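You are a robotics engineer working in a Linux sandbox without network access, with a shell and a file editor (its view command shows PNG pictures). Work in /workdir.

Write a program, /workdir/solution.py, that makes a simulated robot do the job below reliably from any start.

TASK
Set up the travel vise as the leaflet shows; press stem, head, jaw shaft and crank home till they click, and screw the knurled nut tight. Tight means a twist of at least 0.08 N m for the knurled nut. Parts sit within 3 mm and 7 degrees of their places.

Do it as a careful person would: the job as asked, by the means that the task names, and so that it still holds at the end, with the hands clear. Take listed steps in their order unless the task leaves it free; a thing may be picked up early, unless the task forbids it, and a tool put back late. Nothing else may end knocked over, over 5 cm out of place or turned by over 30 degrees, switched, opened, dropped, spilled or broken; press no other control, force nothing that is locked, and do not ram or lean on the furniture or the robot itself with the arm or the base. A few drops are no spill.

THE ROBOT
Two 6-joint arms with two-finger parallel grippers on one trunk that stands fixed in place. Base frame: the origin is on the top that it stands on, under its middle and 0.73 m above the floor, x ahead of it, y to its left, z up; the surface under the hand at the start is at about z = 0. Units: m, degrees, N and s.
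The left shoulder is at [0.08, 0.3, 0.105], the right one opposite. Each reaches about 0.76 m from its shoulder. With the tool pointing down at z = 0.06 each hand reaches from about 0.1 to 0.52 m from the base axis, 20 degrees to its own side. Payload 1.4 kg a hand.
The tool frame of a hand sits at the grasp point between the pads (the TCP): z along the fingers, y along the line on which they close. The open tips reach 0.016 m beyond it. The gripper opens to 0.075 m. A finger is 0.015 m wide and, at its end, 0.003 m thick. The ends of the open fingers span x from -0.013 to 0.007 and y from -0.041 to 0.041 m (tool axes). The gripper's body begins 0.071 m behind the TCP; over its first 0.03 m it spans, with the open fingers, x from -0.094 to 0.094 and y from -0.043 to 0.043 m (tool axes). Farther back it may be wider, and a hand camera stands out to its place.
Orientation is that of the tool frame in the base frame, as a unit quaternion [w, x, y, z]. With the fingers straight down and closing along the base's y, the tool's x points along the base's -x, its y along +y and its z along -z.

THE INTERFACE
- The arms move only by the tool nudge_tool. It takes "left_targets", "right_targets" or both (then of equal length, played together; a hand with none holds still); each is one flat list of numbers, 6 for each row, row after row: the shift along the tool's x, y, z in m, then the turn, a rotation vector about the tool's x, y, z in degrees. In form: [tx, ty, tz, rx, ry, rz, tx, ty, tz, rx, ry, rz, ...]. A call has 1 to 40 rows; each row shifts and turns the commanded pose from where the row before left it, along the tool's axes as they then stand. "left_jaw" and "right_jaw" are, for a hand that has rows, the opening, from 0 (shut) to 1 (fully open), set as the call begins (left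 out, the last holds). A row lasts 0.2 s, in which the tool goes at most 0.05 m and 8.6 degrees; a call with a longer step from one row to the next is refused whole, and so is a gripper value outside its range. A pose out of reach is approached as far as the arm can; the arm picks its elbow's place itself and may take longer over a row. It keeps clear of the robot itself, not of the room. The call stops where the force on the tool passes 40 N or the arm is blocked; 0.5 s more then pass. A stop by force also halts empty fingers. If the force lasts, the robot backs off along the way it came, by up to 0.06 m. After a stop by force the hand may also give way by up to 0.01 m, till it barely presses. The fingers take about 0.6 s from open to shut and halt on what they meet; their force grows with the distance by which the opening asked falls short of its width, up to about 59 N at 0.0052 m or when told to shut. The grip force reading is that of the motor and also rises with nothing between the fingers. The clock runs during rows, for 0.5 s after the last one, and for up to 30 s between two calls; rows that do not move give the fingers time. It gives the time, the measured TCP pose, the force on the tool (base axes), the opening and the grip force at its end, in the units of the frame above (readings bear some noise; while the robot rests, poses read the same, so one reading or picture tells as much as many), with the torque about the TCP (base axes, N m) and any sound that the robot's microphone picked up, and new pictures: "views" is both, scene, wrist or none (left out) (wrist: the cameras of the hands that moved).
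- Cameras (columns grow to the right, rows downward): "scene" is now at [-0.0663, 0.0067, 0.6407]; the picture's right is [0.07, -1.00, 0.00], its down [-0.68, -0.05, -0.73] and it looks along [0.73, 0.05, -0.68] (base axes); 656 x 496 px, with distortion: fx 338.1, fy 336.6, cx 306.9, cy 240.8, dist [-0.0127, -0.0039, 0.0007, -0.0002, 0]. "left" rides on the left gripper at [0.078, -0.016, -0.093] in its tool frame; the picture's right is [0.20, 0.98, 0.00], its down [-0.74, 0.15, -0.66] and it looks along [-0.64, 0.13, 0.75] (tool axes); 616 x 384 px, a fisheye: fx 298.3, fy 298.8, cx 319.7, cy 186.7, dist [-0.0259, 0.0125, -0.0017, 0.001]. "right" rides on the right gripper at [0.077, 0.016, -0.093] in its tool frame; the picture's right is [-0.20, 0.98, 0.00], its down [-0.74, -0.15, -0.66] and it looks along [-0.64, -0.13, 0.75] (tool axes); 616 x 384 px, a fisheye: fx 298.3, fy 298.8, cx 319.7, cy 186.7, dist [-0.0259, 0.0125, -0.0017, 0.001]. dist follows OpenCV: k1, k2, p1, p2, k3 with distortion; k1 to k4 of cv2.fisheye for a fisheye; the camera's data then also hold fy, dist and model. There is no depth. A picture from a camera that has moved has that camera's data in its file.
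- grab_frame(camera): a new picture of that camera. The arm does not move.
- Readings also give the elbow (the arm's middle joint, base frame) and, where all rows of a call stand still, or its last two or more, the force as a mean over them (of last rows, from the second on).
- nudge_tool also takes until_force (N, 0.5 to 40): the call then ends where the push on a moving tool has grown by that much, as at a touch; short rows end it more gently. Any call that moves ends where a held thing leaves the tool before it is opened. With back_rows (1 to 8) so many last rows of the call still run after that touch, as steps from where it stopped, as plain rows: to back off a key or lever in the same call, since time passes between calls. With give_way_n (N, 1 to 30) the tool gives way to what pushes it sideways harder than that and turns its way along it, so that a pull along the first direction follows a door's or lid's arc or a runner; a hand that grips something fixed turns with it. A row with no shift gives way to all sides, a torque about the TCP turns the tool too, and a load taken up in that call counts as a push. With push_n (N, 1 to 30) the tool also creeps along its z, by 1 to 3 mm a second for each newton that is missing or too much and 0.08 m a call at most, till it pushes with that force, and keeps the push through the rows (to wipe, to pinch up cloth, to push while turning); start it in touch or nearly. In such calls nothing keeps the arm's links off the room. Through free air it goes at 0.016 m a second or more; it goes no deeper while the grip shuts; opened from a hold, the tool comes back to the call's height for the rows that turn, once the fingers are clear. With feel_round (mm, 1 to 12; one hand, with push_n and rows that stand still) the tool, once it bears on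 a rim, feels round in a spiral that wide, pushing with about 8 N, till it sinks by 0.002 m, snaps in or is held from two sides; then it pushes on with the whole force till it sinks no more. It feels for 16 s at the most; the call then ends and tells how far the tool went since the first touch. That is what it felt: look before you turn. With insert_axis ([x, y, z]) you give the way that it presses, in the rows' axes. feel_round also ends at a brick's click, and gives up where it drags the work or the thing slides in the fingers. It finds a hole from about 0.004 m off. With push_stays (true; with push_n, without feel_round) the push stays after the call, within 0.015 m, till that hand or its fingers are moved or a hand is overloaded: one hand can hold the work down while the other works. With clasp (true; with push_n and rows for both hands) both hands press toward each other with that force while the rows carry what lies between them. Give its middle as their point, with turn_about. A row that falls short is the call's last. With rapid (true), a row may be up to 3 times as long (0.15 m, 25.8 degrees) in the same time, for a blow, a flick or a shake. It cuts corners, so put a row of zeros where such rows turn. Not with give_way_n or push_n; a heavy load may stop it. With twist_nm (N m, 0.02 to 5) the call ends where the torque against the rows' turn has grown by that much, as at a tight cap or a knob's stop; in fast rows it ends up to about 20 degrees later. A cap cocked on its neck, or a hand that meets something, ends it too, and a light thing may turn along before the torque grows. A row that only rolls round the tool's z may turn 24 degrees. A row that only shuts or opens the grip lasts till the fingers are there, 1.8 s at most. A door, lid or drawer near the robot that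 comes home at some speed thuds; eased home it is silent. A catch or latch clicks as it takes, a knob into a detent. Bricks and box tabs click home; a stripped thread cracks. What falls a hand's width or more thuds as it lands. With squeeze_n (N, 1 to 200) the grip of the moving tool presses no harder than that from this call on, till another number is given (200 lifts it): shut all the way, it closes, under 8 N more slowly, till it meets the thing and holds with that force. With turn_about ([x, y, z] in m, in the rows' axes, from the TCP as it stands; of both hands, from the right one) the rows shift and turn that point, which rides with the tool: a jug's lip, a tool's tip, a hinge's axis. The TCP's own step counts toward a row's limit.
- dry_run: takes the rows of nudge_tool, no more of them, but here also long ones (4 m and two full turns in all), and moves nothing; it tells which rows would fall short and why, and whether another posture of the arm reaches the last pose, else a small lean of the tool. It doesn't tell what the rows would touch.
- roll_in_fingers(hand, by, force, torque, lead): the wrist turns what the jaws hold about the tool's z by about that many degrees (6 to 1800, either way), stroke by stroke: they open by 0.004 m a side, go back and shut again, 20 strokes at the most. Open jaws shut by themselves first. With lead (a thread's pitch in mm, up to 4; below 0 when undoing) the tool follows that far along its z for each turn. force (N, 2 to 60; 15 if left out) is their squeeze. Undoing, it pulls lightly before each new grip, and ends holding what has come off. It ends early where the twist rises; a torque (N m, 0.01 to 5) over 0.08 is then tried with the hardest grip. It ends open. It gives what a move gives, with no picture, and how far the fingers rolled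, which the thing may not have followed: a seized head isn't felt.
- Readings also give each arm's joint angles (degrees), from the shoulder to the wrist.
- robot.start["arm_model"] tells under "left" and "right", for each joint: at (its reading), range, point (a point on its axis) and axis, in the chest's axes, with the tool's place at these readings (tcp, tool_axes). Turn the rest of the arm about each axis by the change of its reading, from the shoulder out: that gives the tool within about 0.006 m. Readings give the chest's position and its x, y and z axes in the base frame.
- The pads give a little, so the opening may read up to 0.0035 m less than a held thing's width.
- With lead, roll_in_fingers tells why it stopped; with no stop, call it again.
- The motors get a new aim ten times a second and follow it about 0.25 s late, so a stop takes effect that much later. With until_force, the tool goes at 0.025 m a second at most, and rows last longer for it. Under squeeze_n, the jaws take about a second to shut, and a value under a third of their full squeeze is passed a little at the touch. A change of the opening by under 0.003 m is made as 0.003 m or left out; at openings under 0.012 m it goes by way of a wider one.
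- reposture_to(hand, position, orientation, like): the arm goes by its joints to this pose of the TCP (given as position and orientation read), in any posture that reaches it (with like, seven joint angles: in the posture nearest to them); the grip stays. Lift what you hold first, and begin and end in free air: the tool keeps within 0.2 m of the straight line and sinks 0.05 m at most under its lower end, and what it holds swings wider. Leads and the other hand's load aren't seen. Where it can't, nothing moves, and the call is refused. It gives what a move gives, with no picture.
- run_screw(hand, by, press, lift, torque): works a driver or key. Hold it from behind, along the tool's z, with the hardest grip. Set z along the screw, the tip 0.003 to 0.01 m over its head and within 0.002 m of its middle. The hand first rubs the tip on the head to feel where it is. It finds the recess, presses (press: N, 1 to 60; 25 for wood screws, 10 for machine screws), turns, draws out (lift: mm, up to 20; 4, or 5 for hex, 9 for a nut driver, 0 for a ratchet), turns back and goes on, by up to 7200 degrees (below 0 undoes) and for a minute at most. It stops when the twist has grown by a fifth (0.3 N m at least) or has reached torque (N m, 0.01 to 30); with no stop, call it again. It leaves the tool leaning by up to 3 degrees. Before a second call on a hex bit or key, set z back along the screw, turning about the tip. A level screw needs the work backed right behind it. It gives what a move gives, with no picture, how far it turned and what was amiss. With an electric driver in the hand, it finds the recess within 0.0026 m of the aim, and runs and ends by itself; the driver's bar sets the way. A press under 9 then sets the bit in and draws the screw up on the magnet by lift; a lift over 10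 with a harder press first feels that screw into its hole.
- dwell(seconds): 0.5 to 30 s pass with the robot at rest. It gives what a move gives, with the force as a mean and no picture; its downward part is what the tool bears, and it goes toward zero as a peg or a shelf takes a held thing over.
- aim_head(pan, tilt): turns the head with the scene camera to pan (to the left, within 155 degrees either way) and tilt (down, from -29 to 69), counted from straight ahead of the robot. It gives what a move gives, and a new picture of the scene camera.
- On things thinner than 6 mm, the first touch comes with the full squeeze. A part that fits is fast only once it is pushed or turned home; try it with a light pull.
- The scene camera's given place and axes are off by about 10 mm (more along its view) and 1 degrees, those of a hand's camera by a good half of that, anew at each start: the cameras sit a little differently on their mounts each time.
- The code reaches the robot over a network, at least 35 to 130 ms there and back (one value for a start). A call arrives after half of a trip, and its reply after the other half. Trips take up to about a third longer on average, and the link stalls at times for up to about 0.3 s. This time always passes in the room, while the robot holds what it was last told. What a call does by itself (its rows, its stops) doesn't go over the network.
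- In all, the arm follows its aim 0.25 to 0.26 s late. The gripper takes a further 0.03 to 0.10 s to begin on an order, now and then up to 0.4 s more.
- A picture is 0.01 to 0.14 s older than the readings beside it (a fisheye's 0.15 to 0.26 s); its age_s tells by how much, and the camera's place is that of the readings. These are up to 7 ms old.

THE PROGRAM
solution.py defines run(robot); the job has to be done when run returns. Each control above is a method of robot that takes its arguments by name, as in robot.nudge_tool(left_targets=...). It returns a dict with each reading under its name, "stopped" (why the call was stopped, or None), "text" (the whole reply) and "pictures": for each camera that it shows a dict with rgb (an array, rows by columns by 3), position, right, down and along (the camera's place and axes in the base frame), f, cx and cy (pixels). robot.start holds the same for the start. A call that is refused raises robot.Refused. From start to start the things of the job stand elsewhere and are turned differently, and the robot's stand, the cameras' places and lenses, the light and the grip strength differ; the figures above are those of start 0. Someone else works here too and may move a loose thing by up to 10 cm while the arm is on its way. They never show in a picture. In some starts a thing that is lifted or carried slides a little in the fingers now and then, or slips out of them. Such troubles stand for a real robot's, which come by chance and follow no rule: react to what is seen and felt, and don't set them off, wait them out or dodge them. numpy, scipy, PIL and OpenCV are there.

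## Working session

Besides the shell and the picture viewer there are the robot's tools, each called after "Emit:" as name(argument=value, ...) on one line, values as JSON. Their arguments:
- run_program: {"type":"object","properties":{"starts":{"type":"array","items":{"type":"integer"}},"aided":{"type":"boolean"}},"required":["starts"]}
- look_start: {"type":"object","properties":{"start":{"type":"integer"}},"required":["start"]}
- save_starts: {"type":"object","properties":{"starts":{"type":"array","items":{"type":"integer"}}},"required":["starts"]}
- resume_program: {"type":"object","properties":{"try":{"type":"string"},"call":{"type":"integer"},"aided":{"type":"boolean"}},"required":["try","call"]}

Start 0 reads:
t: 0.0
left_position: [0.3973, 0.2971, 0.1193]
left_orientation: [-0.006, -0.001, 1.0, -0.002]
left_force: [0.4, -1.4, -0.3]
left_ft_torque: [-0.01, 0.02, 0.01]
left_gripper_width: 0.0751
left_grasp_force: 0.0
left_joint angles: [0.3, 25.2, 0.0, 75.1, 80.4, 89.8, 0.4]
left_elbow: [0.1919, 0.2992, 0.3441]
right_position: [0.3969, -0.297, 0.122]
right_orientation: [-0.012, 0.001, 1.0, 0.002]
right_force: [-0.2, 0.5, 0.0]
right_ft_torque: [-0.02, 0.02, -0.01]
right_gripper_width: 0.0751
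right_grasp_force: 0.0
right_joint angles: [0.4, 25.9, 0.0, 73.6, 81.9, 89.8, 0.4]
right_elbow: [0.195, -0.2991, 0.3421]
chest position: [-0.0, 0.0, 0.1051]
chest axes: [[1.0, 0.0, 0.0], [0.0, 1.0, 0.0], [0.0, 0.0, 1.0]]
head pan, tilt: [4.0, 43.0]
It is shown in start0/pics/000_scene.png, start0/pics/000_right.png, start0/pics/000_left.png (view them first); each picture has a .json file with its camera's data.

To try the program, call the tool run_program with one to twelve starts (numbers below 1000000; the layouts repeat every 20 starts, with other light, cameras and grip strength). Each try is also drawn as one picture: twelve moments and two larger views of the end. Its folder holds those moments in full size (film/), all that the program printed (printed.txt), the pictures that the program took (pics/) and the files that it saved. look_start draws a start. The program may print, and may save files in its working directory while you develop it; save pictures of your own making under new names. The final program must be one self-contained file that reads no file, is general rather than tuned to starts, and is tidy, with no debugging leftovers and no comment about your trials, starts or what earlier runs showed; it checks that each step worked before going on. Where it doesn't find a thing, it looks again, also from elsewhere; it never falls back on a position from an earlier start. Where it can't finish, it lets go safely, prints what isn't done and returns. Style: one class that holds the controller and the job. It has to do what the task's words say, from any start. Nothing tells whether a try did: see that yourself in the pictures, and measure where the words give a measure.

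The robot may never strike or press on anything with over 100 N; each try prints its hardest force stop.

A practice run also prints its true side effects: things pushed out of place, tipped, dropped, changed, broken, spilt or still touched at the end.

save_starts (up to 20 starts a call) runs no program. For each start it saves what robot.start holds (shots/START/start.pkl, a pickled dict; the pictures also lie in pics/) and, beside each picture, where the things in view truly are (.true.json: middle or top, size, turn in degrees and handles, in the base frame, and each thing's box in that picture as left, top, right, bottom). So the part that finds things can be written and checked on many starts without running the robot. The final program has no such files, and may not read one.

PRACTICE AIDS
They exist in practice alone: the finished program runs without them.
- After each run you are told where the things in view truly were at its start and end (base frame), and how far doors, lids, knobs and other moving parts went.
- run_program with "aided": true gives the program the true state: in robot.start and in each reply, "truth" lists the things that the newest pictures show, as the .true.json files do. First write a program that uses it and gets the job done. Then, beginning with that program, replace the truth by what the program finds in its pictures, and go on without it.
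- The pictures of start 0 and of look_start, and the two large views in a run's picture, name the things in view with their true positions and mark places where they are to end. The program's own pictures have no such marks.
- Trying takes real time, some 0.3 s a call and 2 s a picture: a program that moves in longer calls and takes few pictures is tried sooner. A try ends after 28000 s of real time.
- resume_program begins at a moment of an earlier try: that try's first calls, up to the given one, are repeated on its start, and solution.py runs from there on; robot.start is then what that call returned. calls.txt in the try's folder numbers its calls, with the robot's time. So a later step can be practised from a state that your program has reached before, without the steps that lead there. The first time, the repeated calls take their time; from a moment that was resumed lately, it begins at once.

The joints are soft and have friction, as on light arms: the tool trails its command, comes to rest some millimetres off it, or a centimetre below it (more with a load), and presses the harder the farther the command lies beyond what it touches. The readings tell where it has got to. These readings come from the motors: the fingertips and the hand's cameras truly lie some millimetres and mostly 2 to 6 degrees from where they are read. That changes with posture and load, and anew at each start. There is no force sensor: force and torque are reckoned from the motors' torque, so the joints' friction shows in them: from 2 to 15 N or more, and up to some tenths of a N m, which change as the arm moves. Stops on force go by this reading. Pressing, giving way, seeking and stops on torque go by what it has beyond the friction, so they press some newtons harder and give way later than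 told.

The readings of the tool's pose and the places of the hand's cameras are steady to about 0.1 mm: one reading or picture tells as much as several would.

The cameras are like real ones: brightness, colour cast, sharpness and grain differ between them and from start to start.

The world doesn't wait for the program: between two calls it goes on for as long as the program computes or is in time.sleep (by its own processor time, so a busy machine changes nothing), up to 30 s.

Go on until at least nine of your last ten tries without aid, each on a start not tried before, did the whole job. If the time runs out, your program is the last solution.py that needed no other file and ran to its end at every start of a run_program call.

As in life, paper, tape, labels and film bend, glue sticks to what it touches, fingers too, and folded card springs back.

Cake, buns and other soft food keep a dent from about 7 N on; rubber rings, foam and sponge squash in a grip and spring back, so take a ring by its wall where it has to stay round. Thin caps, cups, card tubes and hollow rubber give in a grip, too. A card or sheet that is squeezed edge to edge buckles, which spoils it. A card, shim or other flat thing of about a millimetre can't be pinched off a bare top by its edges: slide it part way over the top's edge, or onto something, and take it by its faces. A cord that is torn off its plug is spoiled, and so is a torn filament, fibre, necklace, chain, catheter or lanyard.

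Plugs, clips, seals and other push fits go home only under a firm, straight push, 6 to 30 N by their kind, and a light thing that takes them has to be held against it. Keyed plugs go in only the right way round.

```bash
cd /workdir; ls -laR . | head -50; cat start0/pics/*.json; nproc; free -g; python3 -c "import cv2, scipy, numpy; print(cv2.__version__, scipy.__version__, numpy.__version__)"
```

```text
.:
total 16
drwxr-xr-x  4 agent agent 4096 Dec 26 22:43 .
drwxr-xr-x 22 root  root  4096 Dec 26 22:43 ..
drwxr-xr-x  2 agent agent 4096 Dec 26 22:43 pics
drwxr-xr-x  3 agent agent 4096 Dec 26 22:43 start0

./pics:
total 8
drwxr-xr-x 2 agent agent 4096 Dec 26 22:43 .
drwxr-xr-x 4 agent agent 4096 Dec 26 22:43 ..

./start0:
total 12
drwxr-xr-x 3 agent agent 4096 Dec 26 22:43 .
drwxr-xr-x 4 agent agent 4096 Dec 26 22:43 ..
drwxr-xr-x 2 agent agent 4096 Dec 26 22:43 pics

./start0/pics:
total 1180
drwxr-xr-x 2 agent agent   4096 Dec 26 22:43 .
drwxr-xr-x 3 agent agent   4096 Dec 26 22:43 ..
-rw-r--r-- 1 agent agent    274 Jan  1  1970 000_left.json
-rw-r--r-- 1 agent agent 337180 Jan  1  1970 000_left.png
-rw-r--r-- 1 agent agent    277 Jan  1  1970 000_right.json
-rw-r--r-- 1 agent agent 360222 Jan  1  1970 000_right.png
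-rw-r--r-- 1 agent agent    279 Jan  1  1970 000_scene.json
-rw-r--r-- 1 agent agent 484390 Jan  1  1970 000_scene.png
{"position": [0.3208, 0.2814, 0.2146], "right": [-0.2039, 0.979, -0.0017], "down": [0.7461, 0.1565, 0.6472], "along": [0.6339, 0.1306, -0.7624], "f": 298.3, "cx": 319.7, "cy": 186.7, "fy": 298.8, "dist": [-0.0259, 0.0125, -0.0017, 0.001], "model": "fisheye", "age_s": 0.218}{"position": [0.3215, -0.2807, 0.2167], "right": [0.2035, 0.9791, -0.0015], "down": [0.7547, -0.1559, 0.6374], "along": [0.6238, -0.1308, -0.7706], "f": 298.3, "cx": 319.7, "cy": 186.7, "fy": 298.8, "dist": [-0.0259, 0.0125, -0.0017, 0.001], "model": "fisheye", "age_s": 0.177}{"position": [-0.0663, 0.0067, 0.6407], "right": [0.0706, -0.9975, 0.0], "down": [-0.6799, -0.0481, -0.7317], "along": [0.7299, 0.0517, -0.6816], "f": 338.1, "cx": 306.9, "cy": 240.8, "fy": 336.6, "dist": [-0.0127, -0.0039, 0.0007, -0.0002, 0], "model": "radial", "age_s": 0.029}2
               total        used        free      shared  buff/cache   available
Mem:               3           0           3           0           0           3
Swap:              0           0           0
4.12.0 1.16.1 2.3.5
```

View /workdir/start0/pics/000_scene.png

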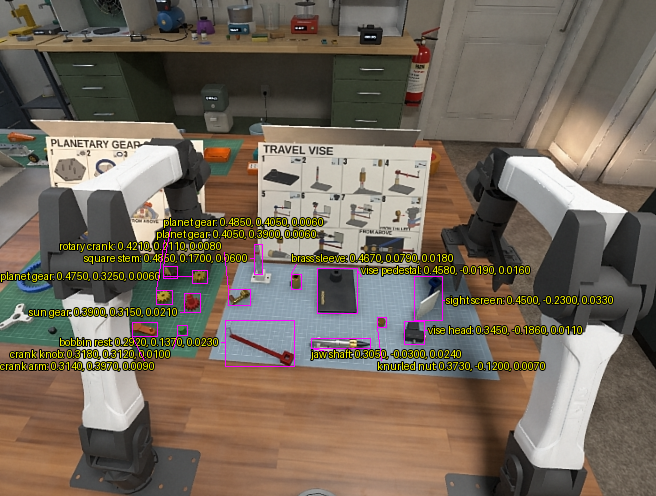

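View /workdir/start0/pics/000_right.png

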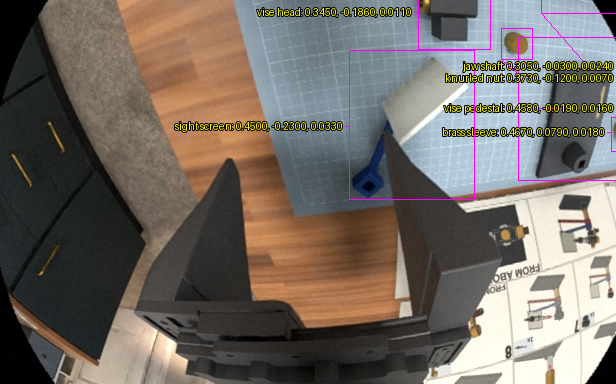

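View /workdir/start0/pics/000_left.png

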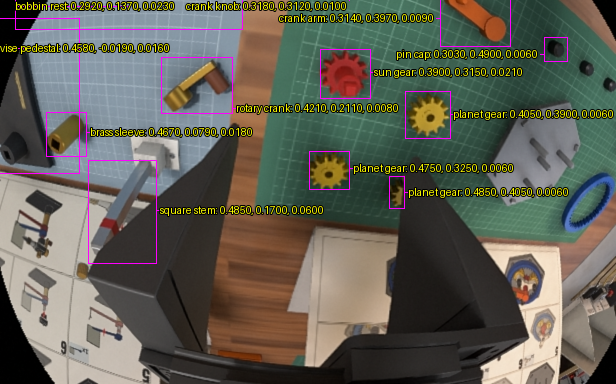

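Emit:
save_starts(starts=[0,1,2,3,4,5,6,7,8,9,10,11,12,13,14,15,16,17,18,19])

```text
shots/0: start.pkl, pics/000_scene.true.json, pics/000_right.true.json, pics/000_left.true.json
shots/1: start.pkl, pics/000_scene.true.json, pics/000_right.true.json, pics/000_left.true.json
shots/2: start.pkl, pics/000_scene.true.json, pics/000_right.true.json, pics/000_left.true.json
shots/3: start.pkl, pics/000_scene.true.json, pics/000_right.true.json, pics/000_left.true.json
shots/4: start.pkl, pics/000_scene.true.json, pics/000_right.true.json, pics/000_left.true.json
shots/5: start.pkl, pics/000_scene.true.json, pics/000_right.true.json, pics/000_left.true.json
shots/6: start.pkl, pics/000_scene.true.json, pics/000_right.true.json, pics/000_left.true.json
shots/7: start.pkl, pics/000_scene.true.json, pics/000_right.true.json, pics/000_left.true.json
shots/8: start.pkl, pics/000_scene.true.json, pics/000_right.true.json, pics/000_left.true.json
shots/9: start.pkl, pics/000_scene.true.json, pics/000_right.true.json, pics/000_left.true.json
shots/10: start.pkl, pics/000_scene.true.json, pics/000_right.true.json, pics/000_left.true.json
shots/11: start.pkl, pics/000_scene.true.json, pics/000_right.true.json, pics/000_left.true.json
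shots/12: start.pkl, pics/000_scene.true.json, pics/000_right.true.json, pics/000_left.true.json
shots/13: start.pkl, pics/000_scene.true.json, pics/000_right.true.json, pics/000_left.true.json
shots/14: start.pkl, pics/000_scene.true.json, pics/000_right.true.json, pics/000_left.true.json
shots/15: start.pkl, pics/000_scene.true.json, pics/000_right.true.json, pics/000_left.true.json
shots/16: start.pkl, pics/000_scene.true.json, pics/000_right.true.json, pics/000_left.true.json
shots/17: start.pkl, pics/000_scene.true.json, pics/000_right.true.json, pics/000_left.true.json
shots/18: start.pkl, pics/000_scene.true.json, pics/000_right.true.json, pics/000_left.true.json
shots/19: start.pkl, pics/000_scene.true.json, pics/000_right.true.json, pics/000_left.true.json
```

```bash
cd /workdir; ls -la shots/0 shots/0/pics; cat shots/0/pics/000_scene.true.json; echo; python3 -c "
import pickle
d=pickle.load(open('shots/0/start.pkl','rb'))
for k,v in d.items():
    if k=='pictures':
        for c,p in v.items():
            print(c,{a:(b if a!='rgb' else b.shape) for a,b in p.items()})
    else: print(k,':',v)
"
```

```text
shots/0:
total 2360
drwxr-xr-x  3 agent agent    4096 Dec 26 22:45 .
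drwxr-xr-x 22 agent agent    4096 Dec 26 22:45 ..
drwxr-xr-x  2 agent agent    4096 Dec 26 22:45 pics
-rw-r--r--  1 agent agent 2400446 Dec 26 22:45 start.pkl

shots/0/pics:
total 1176
drwxr-xr-x 2 agent agent   4096 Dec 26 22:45 .
drwxr-xr-x 3 agent agent   4096 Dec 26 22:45 ..
-rw-r--r-- 1 agent agent    274 Jan  1  1970 000_left.json
-rw-r--r-- 1 agent agent 326177 Jan  1  1970 000_left.png
-rw-r--r-- 1 agent agent   2624 Jan  1  1970 000_left.true.json
-rw-r--r-- 1 agent agent    277 Jan  1  1970 000_right.json
-rw-r--r-- 1 agent agent 363467 Jan  1  1970 000_right.png
-rw-r--r-- 1 agent agent   2457 Jan  1  1970 000_right.true.json
-rw-r--r-- 1 agent agent    279 Jan  1  1970 000_scene.json
-rw-r--r-- 1 agent agent 476488 Jan  1  1970 000_scene.png
-rw-r--r-- 1 agent agent   2724 Jan  1  1970 000_scene.true.json
{"time_s": 0.0, "things": [{"name": "vise pedestal", "centre": [0.458, -0.019, 0.016], "size": [0.13, 0.09, 0.032], "yaw": -177.0, "tilt": 0, "foot_top_z": [0.0, 0.032], "box": [317, 268, 357, 313]}, {"name": "brass sleeve", "centre": [0.467, 0.079, 0.018], "size": [0.022, 0.022, 0.036], "yaw": -114.0, "tilt": 0, "foot_top_z": [0.0, 0.036], "box": [291, 274, 301, 289]}, {"name": "bobbin rest", "centre": [0.292, 0.137, 0.023], "size": [0.149, 0.025, 0.045], "yaw": 70.0, "tilt": 0, "foot_top_z": [0.0, 0.046], "box": [225, 320, 294, 366]}, {"name": "sight screen", "centre": [0.45, -0.23, 0.033], "size": [0.133, 0.059, 0.066], "yaw": 129.0, "tilt": 0, "foot_top_z": [0.0, 0.066], "box": [414, 276, 442, 320]}, {"name": "square stem", "centre": [0.485, 0.17, 0.06], "size": [0.01, 0.01, 0.112], "yaw": -90.0, "tilt": 0, "foot_top_z": [0.004, 0.116], "box": [254, 244, 262, 274]}, {"name": "vise head", "centre": [0.345, -0.186, 0.011], "size": [0.038, 0.022, 0.046], "yaw":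 -93.0, "tilt": 90, "foot_top_z": [0.0, 0.022], "box": [404, 321, 424, 344]}, {"name": "jaw shaft", "centre": [0.305, -0.03, 0.024], "size": [0.018, 0.018, 0.121], "yaw": 90.0, "tilt": 90, "foot_top_z": [0.015, 0.033], "box": [311, 338, 370, 348]}, {"name": "rotary crank", "centre": [0.421, 0.211, 0.008], "size": [0.048, 0.02, 0.024], "yaw": 131.0, "tilt": 90, "foot_top_z": [-0.004, 0.021], "box": [228, 289, 250, 305]}, {"name": "knurled nut", "centre": [0.373, -0.12, 0.007], "size": [0.018, 0.018, 0.014], "yaw": -169.0, "tilt": 0, "foot_top_z": [0.0, 0.014], "box": [377, 317, 386, 327]}, {"name": "sun gear", "centre": [0.39, 0.315, 0.021], "size": [0.034, 0.034, 0.041], "yaw": -80.0, "tilt": 0, "foot_top_z": [0.0, 0.041], "box": [184, 293, 200, 312]}, {"name": "crank knob", "centre": [0.318, 0.312, 0.01], "size": [0.015, 0.015, 0.02], "yaw": -90.0, "tilt": 0, "foot_top_z": [0.0, 0.02], "box": [177, 325, 187, 335]}, {"name": "planet gear", "centre": [0.475, 0.325, 0.006], "size": [0.034, 0.034, 0.012], "yaw": -67.0, "tilt": 0, "foot_top_z": [0.0, 0.012], "box": [192, 270, 207, 283]}, {"name": "planet gear", "centre": [0.405, 0.39, 0.006], "size": [0.034, 0.034, 0.012], "yaw": -44.0, "tilt": 0, "foot_top_z": [0.0, 0.012], "box": [156, 290, 172, 304]}, {"name": "crank arm", "centre": [0.314, 0.397, 0.009], "size": [0.056, 0.02, 0.018], "yaw": -102.0, "tilt": 0, "foot_top_z": [0.0, 0.018], "box": [132, 322, 157, 336]}, {"name": "planet gear", "centre": [0.485, 0.405, 0.006], "size": [0.034, 0.034, 0.012], "yaw": -90.0, "tilt": 0, "foot_top_z": [0.0, 0.012], "box": [163, 266, 177, 278]}, {"name": "pin cap", "centre": [0.303, 0.49, 0.006], "size": [0.014, 0.014, 0.012], "yaw": -90.0, "tilt": 0, "foot_top_z": [0.0, 0.012]}]}
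stopped : None
text : t: 0.0
left_position: [0.3973, 0.2971, 0.1193]
left_orientation: [-0.006, -0.001, 1.0, -0.002]
left_force: [0.4, -1.4, -0.3]
left_ft_torque: [-0.01, 0.02, 0.01]
left_gripper_width: 0.0751
left_grasp_force: 0.0
left_joint angles: [0.3, 25.2, 0.0, 75.1, 80.4, 89.8, 0.4]
left_elbow: [0.1919, 0.2992, 0.3441]
right_position: [0.3969, -0.297, 0.122]
right_orientation: [-0.012, 0.001, 1.0, 0.002]
right_force: [-0.2, 0.5, 0.0]
right_ft_torque: [-0.02, 0.02, -0.01]
right_gripper_width: 0.0751
right_grasp_force: 0.0
right_joint angles: [0.4, 25.9, 0.0, 73.6, 81.9, 89.8, 0.4]
right_elbow: [0.195, -0.2991, 0.3421]
chest position: [-0.0, 0.0, 0.1051]
chest axes: [[1.0, 0.0, 0.0], [0.0, 1.0, 0.0], [0.0, 0.0, 1.0]]
head pan, tilt: [4.0, 43.0]
t : 0.0
left_position : [0.3973, 0.2971, 0.1193]
left_orientation : [-0.006, -0.001, 1.0, -0.002]
left_force : [0.4, -1.4, -0.3]
left_ft_torque : [-0.01, 0.02, 0.01]
left_gripper_width : 0.0751
left_grasp_force : 0.0
left_joint angles : [0.3, 25.2, 0.0, 75.1, 80.4, 89.8, 0.4]
left_elbow : [0.1919, 0.2992, 0.3441]
right_position : [0.3969, -0.297, 0.122]
right_orientation : [-0.012, 0.001, 1.0, 0.002]
right_force : [-0.2, 0.5, 0.0]
right_ft_torque : [-0.02, 0.02, -0.01]
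right_gripper_width : 0.0751
right_grasp_force : 0.0
right_joint angles : [0.4, 25.9, 0.0, 73.6, 81.9, 89.8, 0.4]
right_elbow : [0.195, -0.2991, 0.3421]
chest position : [-0.0, 0.0, 0.1051]
chest axes : [[1.0, 0.0, 0.0], [0.0, 1.0, 0.0], [0.0, 0.0, 1.0]]
head pan, tilt : [4.0, 43.0]
scene {'position': array([-0.0663,  0.0067,  0.6407]), 'right': array([ 0.0706, -0.9975,  0.    ]), 'down': array([-0.6799, -0.0481, -0.7317]), 'along': array([ 0.7299,  0.0517, -0.6816]), 'f': 338.1, 'cx': 306.9, 'cy': 240.8, 'fy': 336.6, 'dist': array([-0.0127, -0.0039,  0.0007, -0.0002,  0.    ]), 'model': 'radial', 'age_s': 0.029, 'rgb': (496, 656, 3)}
right {'position': array([ 0.3215, -0.2807,  0.2167]), 'right': array([ 0.2035,  0.9791, -0.0015]), 'down': array([ 0.7547, -0.1559,  0.6374]), 'along': array([ 0.6238, -0.1308, -0.7706]), 'f': 298.3, 'cx': 319.7, 'cy': 186.7, 'fy': 298.8, 'dist': array([-0.0259,  0.0125, -0.0017,  0.001 ]), 'model': 'fisheye', 'age_s': 0.177, 'rgb': (384, 616, 3)}
left {'position': array([0.3208, 0.2814, 0.2146]), 'right': array([-0.2039,  0.979 , -0.0017]), 'down': array([0.7461, 0.1565, 0.6472]), 'along': array([ 0.6339,  0.1306, -0.7624]), 'f': 298.3, 'cx': 319.7, 'cy': 186.7, 'fy': 298.8, 'dist': array([-0.0259,  0.0125, -0.0017,  0.001 ]), 'model': 'fisheye', 'age_s': 0.218, 'rgb': (384, 616, 3)}
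arm_model : {'left': {'at': [0.35, 25.21, 0.0, 75.1, 80.37, 89.79, 0.41], 'range': [[-148.0, 173.0], [-88.0, 118.0], [0.0, 0.0], [2.0, 175.0], [-88.0, 88.0], [2.0, 178.0], [-118.0, 118.0]], 'point': [[0.06, 0.3, -0.0409], [0.08, 0.2999, 0.0], [0.08, 0.2999, 0.0], [0.1924, 0.2992, 0.2389], [0.4442, 0.2976, 0.2541], [0.4828, 0.2974, 0.1796], [0.4429, 0.2975, 0.1448]], 'axis': [[0.0, 0.0, -1.0], [0.0061, 1.0, 0.0], [0.0, 0.0, 0.0], [0.0061, 1.0, 0.0], [0.0061, 1.0, 0.0], [0.9999, -0.0061, -0.0118], [0.0118, 0.0036, 0.9999]], 'slides': [False, False, False, False, False, False, False], 'tcp': [0.3974, 0.297, 0.0143], 'tool_axes': [[-0.9999, -0.0011, 0.0119], [-0.0011, 1.0, -0.0036], [-0.0118, -0.0036, -0.9999]]}, 'right': {'at': [0.38, 25.92, 0.0, 73.63, 81.88, 89.77, 0.43], 'range': [[-148.0, 173.0], [-88.0, 118.0], [0.0, 0.0], [2.0, 175.0], [-88.0, 88.0], [2.0, 178.0], [-118.0, 118.0]], 'point': [[0.06, -0.3, -0.0409], [0.08, -0.2998, 0.0], [0.08, -0.2998, 0.0], [0.1954, -0.2991, 0.2375], [0.4469, -0.2974, 0.256], [0.4846, -0.2972, 0.1811], [0.4442, -0.2973, 0.1467]], 'axis': [[0.0, 0.0, 1.0], [-0.0065, 1.0, 0.0], [0.0, 0.0, 0.0], [-0.0065, 1.0, 0.0], [-0.0065, 1.0, 0.0], [-0.9997, -0.0065, 0.025], [-0.025, 0.0039, -0.9997]], 'slides': [False, False, False, False, False, False, False], 'tcp': [0.3969, -0.2968, 0.0169], 'tool_axes': [[-0.9997, 0.0009, 0.025], [0.001, 1.0, 0.0038], [-0.025, 0.0039, -0.9997]]}}
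```

```bash
cd /workdir; mkdir -p v; python3 -c "
import cv2
im=cv2.imread('shots/0/pics/000_scene.png')
c=im[130:400,190:510]
cv2.imwrite('v/a.png',cv2.resize(c,None,fx=4,fy=4,interpolation=cv2.INTER_CUBIC))
"
```

```text
(no output)
```

View /workdir/v/a.png

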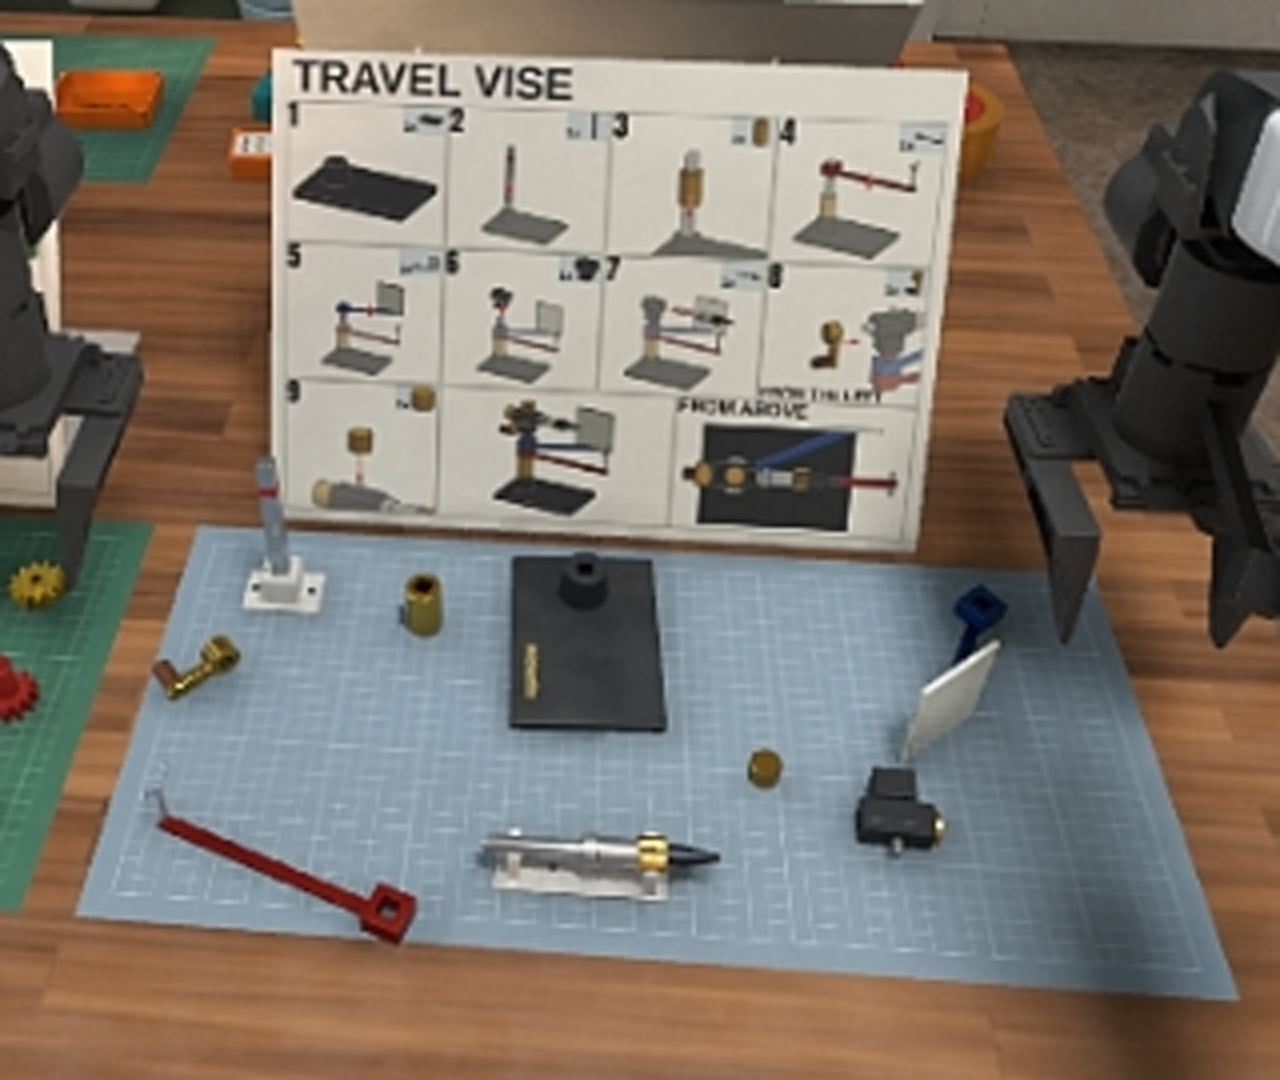

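```bash
cd /workdir; python3 -c "
import cv2,numpy as np
for k in range(0,20,10):
  ims=[]
  for s in range(k,k+10):
    im=cv2.imread(f'shots/{s}/pics/000_scene.png')
    im=im[100:430,80:580].copy()
    cv2.putText(im,str(s),(5,25),0,0.9,(0,255,255),2)
    ims.append(im)
  ims+= [ims[0]*0]*2
  cv2.imwrite(f'v/m{k}.png',np.vstack([np.hstack(ims[i:i+3]) for i in range(0,12,3)]))
"
python3 -c "
import json,pickle
names=['vise pedestal','square stem','brass sleeve','bobbin rest','sight screen','vise head','jaw shaft','rotary crank','knurled nut']
for n in names:
  print(n)
  for s in range(20):
    d=json.load(open(f'/workdir/shots/{s}/pics/000_scene.true.json'))
    for t in d['things']:
      if t['name']==n: print('  ',s,t['centre'],t['size'],t['yaw'],t['tilt'],t['foot_top_z'])
"
```

```text
vise pedestal
   0 [0.458, -0.019, 0.016] [0.13, 0.09, 0.032] -177.0 0 [0.0, 0.032]
   1 [0.139, -0.016, 0.016] [0.13, 0.09, 0.032] -90.0 0 [0.0, 0.032]
   2 [0.393, -0.033, 0.016] [0.13, 0.09, 0.032] -35.0 0 [0.0, 0.032]
   3 [0.185, -0.028, 0.016] [0.13, 0.09, 0.032] -113.0 0 [0.0, 0.032]
   4 [0.193, 0.167, 0.016] [0.13, 0.09, 0.032] 31.0 0 [0.0, 0.032]
   5 [0.433, -0.068, 0.016] [0.13, 0.09, 0.032] 78.0 0 [0.0, 0.032]
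   6 [0.416, -0.072, 0.016] [0.13, 0.09, 0.032] 96.0 0 [0.0, 0.032]
   7 [0.372, 0.131, 0.016] [0.13, 0.09, 0.032] 74.0 0 [0.0, 0.032]
   8 [0.43, -0.117, 0.016] [0.13, 0.09, 0.032] 46.0 0 [0.0, 0.032]
   9 [0.301, 0.178, 0.016] [0.13, 0.09, 0.032] 144.0 0 [0.0, 0.032]
   10 [0.4, -0.058, 0.016] [0.13, 0.09, 0.032] -96.0 0 [0.0, 0.032]
   11 [0.404, -0.166, 0.016] [0.13, 0.09, 0.032] 89.0 0 [0.0, 0.032]
   12 [0.419, -0.216, 0.016] [0.13, 0.09, 0.032] 138.0 0 [0.0, 0.032]
   13 [0.128, -0.008, 0.016] [0.13, 0.09, 0.032] 77.0 0 [0.0, 0.032]
   14 [0.448, -0.023, 0.016] [0.13, 0.09, 0.032] -113.0 0 [0.0, 0.032]
   15 [0.446, -0.103, 0.016] [0.13, 0.09, 0.032] -96.0 0 [0.0, 0.032]
   16 [0.377, 0.035, 0.016] [0.13, 0.09, 0.032] 9.0 0 [0.0, 0.032]
   17 [0.421, -0.026, 0.016] [0.13, 0.09, 0.032] -101.0 0 [0.0, 0.032]
   18 [0.438, -0.356, 0.016] [0.13, 0.09, 0.032] -107.0 0 [0.0, 0.032]
   19 [0.333, 0.21, 0.016] [0.13, 0.09, 0.032] -17.0 0 [0.0, 0.032]
square stem
   0 [0.485, 0.17, 0.06] [0.01, 0.01, 0.112] -90.0 0 [0.004, 0.116]
   1 [0.435, 0.22, 0.06] [0.01, 0.01, 0.112] -90.0 0 [0.004, 0.116]
   2 [0.435, 0.22, 0.06] [0.01, 0.01, 0.112] -90.0 0 [0.004, 0.116]
   3 [0.485, 0.17, 0.06] [0.01, 0.01, 0.112] -90.0 0 [0.004, 0.116]
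   4 [0.485, 0.22, 0.06] [0.01, 0.01, 0.112] -90.0 0 [0.004, 0.116]
   5 [0.485, 0.12, 0.06] [0.01, 0.01, 0.112] -90.0 0 [0.004, 0.116]
   6 [0.485, 0.17, 0.06] [0.01, 0.01, 0.112] -90.0 0 [0.004, 0.116]
   7 [0.485, 0.17, 0.06] [0.01, 0.01, 0.112] -90.0 0 [0.004, 0.116]
   8 [0.485, 0.12, 0.06] [0.01, 0.01, 0.112] -90.0 0 [0.004, 0.116]
   9 [0.485, 0.17, 0.06] [0.01, 0.01, 0.112] -90.0 0 [0.004, 0.116]
   10 [0.485, 0.17, 0.06] [0.01, 0.01, 0.112] -90.0 0 [0.004, 0.116]
   11 [0.485, 0.07, 0.06] [0.01, 0.01, 0.112] -90.0 0 [0.004, 0.116]
   12 [0.485, -0.03, 0.06] [0.01, 0.01, 0.112] -90.0 0 [0.004, 0.116]
   13 [0.435, 0.22, 0.06] [0.01, 0.01, 0.112] -90.0 0 [0.004, 0.116]
   14 [0.485, 0.17, 0.06] [0.01, 0.01, 0.112] -90.0 0 [0.004, 0.116]
   15 [0.485, 0.07, 0.06] [0.01, 0.01, 0.112] -90.0 0 [0.004, 0.116]
   16 [0.435, 0.22, 0.06] [0.01, 0.01, 0.112] -90.0 0 [0.004, 0.116]
   17 [0.485, 0.17, 0.06] [0.01, 0.01, 0.112] -90.0 0 [0.004, 0.116]
   18 [0.485, -0.13, 0.06] [0.01, 0.01, 0.112] -90.0 0 [0.004, 0.116]
   19 [0.485, 0.22, 0.06] [0.01, 0.01, 0.112] -90.0 0 [0.004, 0.116]
brass sleeve
   0 [0.467, 0.079, 0.018] [0.022, 0.022, 0.036] -114.0 0 [0.0, 0.036]
   1 [0.205, 0.293, 0.018] [0.022, 0.022, 0.036] 168.0 0 [0.0, 0.036]
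   2 [0.391, 0.251, 0.018] [0.022, 0.022, 0.036] 13.0 0 [0.0, 0.036]
   3 [0.499, -0.01, 0.018] [0.022, 0.022, 0.036] -8.0 0 [0.0, 0.036]
   4 [0.453, 0.081, 0.018] [0.022, 0.022, 0.036] 71.0 0 [0.0, 0.036]
   5 [0.462, 0.052, 0.018] [0.022, 0.022, 0.036] 66.0 0 [0.0, 0.036]
   6 [0.266, 0.072, 0.018] [0.022, 0.022, 0.036] -66.0 0 [0.0, 0.036]
   7 [0.505, 0.243, 0.018] [0.022, 0.022, 0.036] -29.0 0 [0.0, 0.036]
   8 [0.404, -0.243, 0.018] [0.022, 0.022, 0.036] -12.0 0 [0.0, 0.036]
   9 [0.411, 0.047, 0.018] [0.022, 0.022, 0.036] -69.0 0 [0.0, 0.036]
   10 [0.329, 0.105, 0.018] [0.022, 0.022, 0.036] 116.0 0 [0.0, 0.036]
   11 [0.479, -0.255, 0.018] [0.022, 0.022, 0.036] 107.0 0 [0.0, 0.036]
   12 [0.44, 0.035, 0.018] [0.022, 0.022, 0.036] -139.0 0 [0.0, 0.036]
   13 [0.303, -0.043, 0.018] [0.022, 0.022, 0.036] -54.0 0 [0.0, 0.036]
   14 [0.405, 0.152, 0.018] [0.022, 0.022, 0.036] 141.0 0 [0.0, 0.036]
   15 [0.427, 0.056, 0.018] [0.022, 0.022, 0.036] 149.0 0 [0.0, 0.036]
   16 [0.39, 0.148, 0.018] [0.022, 0.022, 0.036] -37.0 0 [0.0, 0.036]
   17 [0.469, -0.151, 0.018] [0.022, 0.022, 0.036] 152.0 0 [0.0, 0.036]
   18 [0.361, -0.09, 0.018] [0.022, 0.022, 0.036] -112.0 0 [0.0, 0.036]
   19 [0.474, 0.162, 0.018] [0.022, 0.022, 0.036] 68.0 0 [0.0, 0.036]
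bobbin rest
   0 [0.292, 0.137, 0.023] [0.149, 0.025, 0.045] 70.0 0 [0.0, 0.046]
   1 [0.212, -0.185, 0.023] [0.149, 0.025, 0.045] -19.0 0 [0.0, 0.046]
   2 [0.338, -0.212, 0.023] [0.149, 0.025, 0.045] -55.0 0 [0.0, 0.046]
   3 [0.264, -0.191, 0.023] [0.149, 0.025, 0.045] -32.0 0 [0.0, 0.046]
   4 [0.186, -0.026, 0.023] [0.149, 0.025, 0.045] 47.0 0 [0.0, 0.046]
   5 [0.201, -0.099, 0.023] [0.149, 0.025, 0.045] -94.0 0 [0.0, 0.046]
   6 [0.399, -0.241, 0.023] [0.149, 0.025, 0.045] 132.0 0 [0.0, 0.046]
   7 [0.353, -0.148, 0.023] [0.149, 0.025, 0.045] -14.0 0 [0.0, 0.046]
   8 [0.278, -0.329, 0.023] [0.149, 0.025, 0.045] -78.0 0 [0.0, 0.046]
   9 [0.202, -0.222, 0.023] [0.149, 0.025, 0.045] 30.0 0 [0.0, 0.046]
   10 [0.188, -0.095, 0.023] [0.149, 0.025, 0.045] -87.0 0 [0.0, 0.046]
   11 [0.207, -0.088, 0.023] [0.149, 0.025, 0.045] 22.0 0 [0.0, 0.046]
   12 [0.245, -0.36, 0.023] [0.149, 0.025, 0.045] -105.0 0 [0.0, 0.046]
   13 [0.378, -0.267, 0.023] [0.149, 0.025, 0.045] -89.0 0 [0.0, 0.046]
   14 [0.222, -0.148, 0.023] [0.149, 0.025, 0.045] -110.0 0 [0.0, 0.046]
   15 [0.454, -0.46, 0.023] [0.149, 0.025, 0.045] -14.0 0 [0.0, 0.046]
   16 [0.239, -0.158, 0.023] [0.149, 0.025, 0.045] -28.0 0 [0.0, 0.046]
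   17 [0.243, -0.192, 0.023] [0.149, 0.025, 0.045] -8.0 0 [0.0, 0.046]
   18 [0.195, -0.435, 0.023] [0.149, 0.025, 0.045] -97.0 0 [0.0, 0.046]
   19 [0.235, -0.132, 0.023] [0.149, 0.025, 0.045] 14.0 0 [0.0, 0.046]
sight screen
   0 [0.45, -0.23, 0.033] [0.133, 0.059, 0.066] 129.0 0 [0.0, 0.066]
   1 [0.335, -0.294, 0.033] [0.133, 0.059, 0.066] -4.0 0 [0.0, 0.066]
   2 [0.135, 0.04, 0.033] [0.133, 0.059, 0.066] -113.0 0 [0.0, 0.066]
   3 [0.432, -0.277, 0.033] [0.133, 0.059, 0.066] 17.0 0 [0.0, 0.066]
   4 [0.436, -0.209, 0.033] [0.133, 0.059, 0.066] -83.0 0 [0.0, 0.066]
   5 [0.386, -0.276, 0.033] [0.133, 0.059, 0.066] 68.0 0 [0.0, 0.066]
   6 [0.153, -0.041, 0.033] [0.133, 0.059, 0.066] -40.0 0 [0.0, 0.066]
   7 [0.203, -0.043, 0.033] [0.133, 0.059, 0.066] -88.0 0 [0.0, 0.066]
   8 [0.495, -0.361, 0.033] [0.133, 0.059, 0.066] -24.0 0 [0.0, 0.066]
   9 [0.512, -0.342, 0.033] [0.133, 0.059, 0.066] 72.0 0 [0.0, 0.066]
   10 [0.409, -0.256, 0.033] [0.133, 0.059, 0.066] 129.0 0 [0.0, 0.066]
   11 [0.381, -0.377, 0.033] [0.133, 0.059, 0.066] -33.0 0 [0.0, 0.066]
   12 [0.443, -0.441, 0.033] [0.133, 0.059, 0.066] 156.0 0 [0.0, 0.066]
   13 [0.403, -0.03, 0.033] [0.133, 0.059, 0.066] -140.0 0 [0.0, 0.066]
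   14 [0.448, -0.229, 0.033] [0.133, 0.059, 0.066] -109.0 0 [0.0, 0.066]
   15 [0.319, -0.324, 0.033] [0.133, 0.059, 0.066] 177.0 0 [0.0, 0.066]
   16 [0.455, -0.286, 0.033] [0.133, 0.059, 0.066] -3.0 0 [0.0, 0.066]
   17 [0.423, -0.267, 0.033] [0.133, 0.059, 0.066] 52.0 0 [0.0, 0.066]
   18 [0.415, -0.551, 0.033] [0.133, 0.059, 0.066] -178.0 0 [0.0, 0.066]
   19 [0.428, -0.136, 0.033] [0.133, 0.059, 0.066] 3.0 0 [0.0, 0.066]
vise head
   0 [0.345, -0.186, 0.011] [0.038, 0.022, 0.046] -93.0 90 [0.0, 0.022]
   1 [0.399, -0.115, 0.011] [0.038, 0.022, 0.046] -121.0 90 [0.0, 0.022]
   2 [0.336, 0.147, 0.011] [0.038, 0.022, 0.046] -147.0 90 [0.0, 0.022]
   3 [0.375, -0.047, 0.011] [0.038, 0.022, 0.046] -46.0 90 [0.0, 0.022]
   4 [0.463, 0.003, 0.011] [0.038, 0.022, 0.046] -110.0 90 [0.0, 0.022]
   5 [0.359, 0.189, 0.011] [0.038, 0.022, 0.046] -136.0 90 [0.0, 0.022]
   6 [0.27, 0.23, 0.011] [0.038, 0.022, 0.046] -92.0 90 [0.0, 0.022]
   7 [0.363, -0.02, 0.011] [0.038, 0.022, 0.046] -174.0 90 [0.0, 0.022]
   8 [0.303, 0.141, 0.011] [0.038, 0.022, 0.046] -11.0 90 [0.0, 0.022]
   9 [0.506, 0.241, 0.011] [0.038, 0.022, 0.046] -67.0 90 [0.0, 0.022]
   10 [0.5, 0.049, 0.011] [0.038, 0.022, 0.046] -46.0 90 [0.0, 0.022]
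   11 [0.465, -0.017, 0.011] [0.038, 0.022, 0.046] -89.0 90 [0.0, 0.022]
   12 [0.226, -0.173, 0.011] [0.038, 0.022, 0.046] 175.0 90 [0.0, 0.022]
   13 [0.331, 0.101, 0.011] [0.038, 0.022, 0.046] -163.0 90 [0.0, 0.022]
   14 [0.293, 0.209, 0.011] [0.038, 0.022, 0.046] 25.0 90 [0.0, 0.022]
   15 [0.537, 0.161, 0.011] [0.038, 0.022, 0.046] 172.0 90 [0.0, 0.022]
   16 [0.307, 0.179, 0.011] [0.038, 0.022, 0.046] -124.0 90 [0.0, 0.022]
   17 [0.518, -0.068, 0.011] [0.038, 0.022, 0.046] -84.0 90 [0.0, 0.022]
   18 [0.395, -0.148, 0.011] [0.038, 0.022, 0.046] 163.0 90 [0.0, 0.022]
   19 [0.568, 0.297, 0.011] [0.038, 0.022, 0.046] -27.0 90 [0.0, 0.022]
jaw shaft
   0 [0.305, -0.03, 0.024] [0.018, 0.018, 0.121] 90.0 90 [0.015, 0.033]
   1 [0.255, 0.02, 0.024] [0.018, 0.018, 0.121] 90.0 90 [0.015, 0.033]
   2 [0.255, 0.02, 0.024] [0.018, 0.018, 0.121] 90.0 90 [0.015, 0.033]
   3 [0.305, -0.03, 0.024] [0.018, 0.018, 0.121] 90.0 90 [0.015, 0.033]
   4 [0.305, 0.02, 0.024] [0.018, 0.018, 0.121] 90.0 90 [0.015, 0.033]
   5 [0.305, -0.08, 0.024] [0.018, 0.018, 0.121] 90.0 90 [0.015, 0.033]
   6 [0.305, -0.03, 0.024] [0.018, 0.018, 0.121] 90.0 90 [0.015, 0.033]
   7 [0.305, -0.03, 0.024] [0.018, 0.018, 0.121] 90.0 90 [0.015, 0.033]
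   8 [0.305, -0.08, 0.024] [0.018, 0.018, 0.121] 90.0 90 [0.015, 0.033]
   9 [0.305, -0.03, 0.024] [0.018, 0.018, 0.121] 90.0 90 [0.015, 0.033]
   10 [0.305, -0.03, 0.024] [0.018, 0.018, 0.121] 90.0 90 [0.015, 0.033]
   11 [0.305, -0.13, 0.024] [0.018, 0.018, 0.121] 90.0 90 [0.015, 0.033]
   12 [0.305, -0.23, 0.024] [0.018, 0.018, 0.121] 90.0 90 [0.015, 0.033]
   13 [0.255, 0.02, 0.024] [0.018, 0.018, 0.121] 90.0 90 [0.015, 0.033]
   14 [0.305, -0.03, 0.024] [0.018, 0.018, 0.121] 90.0 90 [0.015, 0.033]
   15 [0.305, -0.13, 0.024] [0.018, 0.018, 0.121] 90.0 90 [0.015, 0.033]
   16 [0.255, 0.02, 0.024] [0.018, 0.018, 0.121] 90.0 90 [0.015, 0.033]
   17 [0.305, -0.03, 0.024] [0.018, 0.018, 0.121] 90.0 90 [0.015, 0.033]
   18 [0.305, -0.33, 0.024] [0.018, 0.018, 0.121] 90.0 90 [0.015, 0.033]
   19 [0.305, 0.02, 0.024] [0.018, 0.018, 0.121] 90.0 90 [0.015, 0.033]
rotary crank
   0 [0.421, 0.211, 0.008] [0.048, 0.02, 0.024] 131.0 90 [-0.004, 0.021]
   1 [0.295, 0.127, 0.008] [0.048, 0.02, 0.024] 48.0 90 [-0.004, 0.021]
   2 [0.225, 0.168, 0.008] [0.048, 0.02, 0.024] -1.0 90 [-0.004, 0.021]
   3 [0.359, 0.174, 0.008] [0.048, 0.02, 0.024] -30.0 90 [-0.004, 0.021]
   4 [0.261, 0.328, 0.008] [0.048, 0.02, 0.024] -99.0 90 [-0.004, 0.021]
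   5 [0.329, 0.066, 0.008] [0.048, 0.02, 0.024] 112.0 90 [-0.004, 0.021]
   6 [0.382, 0.083, 0.008] [0.048, 0.02, 0.024] -15.0 90 [-0.004, 0.021]
   7 [0.489, 0.045, 0.008] [0.048, 0.02, 0.024] 8.0 90 [-0.004, 0.021]
   8 [0.552, 0.2, 0.008] [0.048, 0.02, 0.024] -114.0 90 [-0.004, 0.021]
   9 [0.472, 0.101, 0.008] [0.048, 0.02, 0.024] -120.0 90 [-0.004, 0.021]
   10 [0.284, 0.188, 0.008] [0.048, 0.02, 0.024] -81.0 90 [-0.004, 0.021]
   11 [0.409, 0.1, 0.008] [0.048, 0.02, 0.024] 29.0 90 [-0.004, 0.021]
   12 [0.252, -0.031, 0.008] [0.048, 0.02, 0.024] 78.0 90 [-0.004, 0.021]
   13 [0.223, 0.193, 0.008] [0.048, 0.02, 0.024] 39.0 90 [-0.004, 0.021]
   14 [0.374, 0.207, 0.008] [0.048, 0.02, 0.024] -165.0 90 [-0.004, 0.021]
   15 [0.312, 0.003, 0.008] [0.048, 0.02, 0.024] 137.0 90 [-0.004, 0.021]
   16 [0.181, 0.038, 0.008] [0.048, 0.02, 0.024] 157.0 90 [-0.004, 0.021]
   17 [0.227, 0.027, 0.008] [0.048, 0.02, 0.024] 155.0 90 [-0.004, 0.021]
   18 [0.317, -0.215, 0.008] [0.048, 0.02, 0.024] -39.0 90 [-0.004, 0.021]
   19 [0.484, 0.319, 0.008] [0.048, 0.02, 0.024] 168.0 90 [-0.004, 0.021]
knurled nut
   0 [0.373, -0.12, 0.007] [0.018, 0.018, 0.014] -169.0 0 [0.0, 0.014]
   1 [0.254, -0.106, 0.007] [0.018, 0.018, 0.014] -123.0 0 [0.0, 0.014]
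   2 [0.415, 0.14, 0.007] [0.018, 0.018, 0.014] -155.0 0 [0.0, 0.014]
   3 [0.198, 0.198, 0.007] [0.018, 0.018, 0.014] 132.0 0 [0.0, 0.014]
   4 [0.365, -0.056, 0.007] [0.018, 0.018, 0.014] 91.0 0 [0.0, 0.014]
   5 [0.222, 0.012, 0.007] [0.018, 0.018, 0.014] -79.0 0 [0.0, 0.014]
   6 [0.292, -0.13, 0.007] [0.018, 0.018, 0.014] -90.0 0 [0.0, 0.014]
   7 [0.236, 0.065, 0.007] [0.018, 0.018, 0.014] -6.0 0 [0.0, 0.014]
   8 [0.214, -0.015, 0.007] [0.018, 0.018, 0.014] -163.0 0 [0.0, 0.014]
   9 [0.391, -0.116, 0.007] [0.018, 0.018, 0.014] 144.0 0 [0.0, 0.014]
   10 [0.425, 0.132, 0.007] [0.018, 0.018, 0.014] -173.0 0 [0.0, 0.014]
   11 [0.349, -0.029, 0.007] [0.018, 0.018, 0.014] 157.0 0 [0.0, 0.014]
   12 [0.586, 0.026, 0.007] [0.018, 0.018, 0.014] -75.0 0 [0.0, 0.014]
   13 [0.16, 0.099, 0.007] [0.018, 0.018, 0.014] -81.0 0 [0.0, 0.014]
   14 [0.172, -0.031, 0.007] [0.018, 0.018, 0.014] -33.0 0 [0.0, 0.014]
   15 [0.293, -0.235, 0.007] [0.018, 0.018, 0.014] 69.0 0 [0.0, 0.014]
   16 [0.417, -0.156, 0.007] [0.018, 0.018, 0.014] -146.0 0 [0.0, 0.014]
   17 [0.182, -0.027, 0.007] [0.018, 0.018, 0.014] -71.0 0 [0.0, 0.014]
   18 [0.47, -0.206, 0.007] [0.018, 0.018, 0.014] -112.0 0 [0.0, 0.014]
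   19 [0.353, -0.003, 0.007] [0.018, 0.018, 0.014] 36.0 0 [0.0, 0.014]
```

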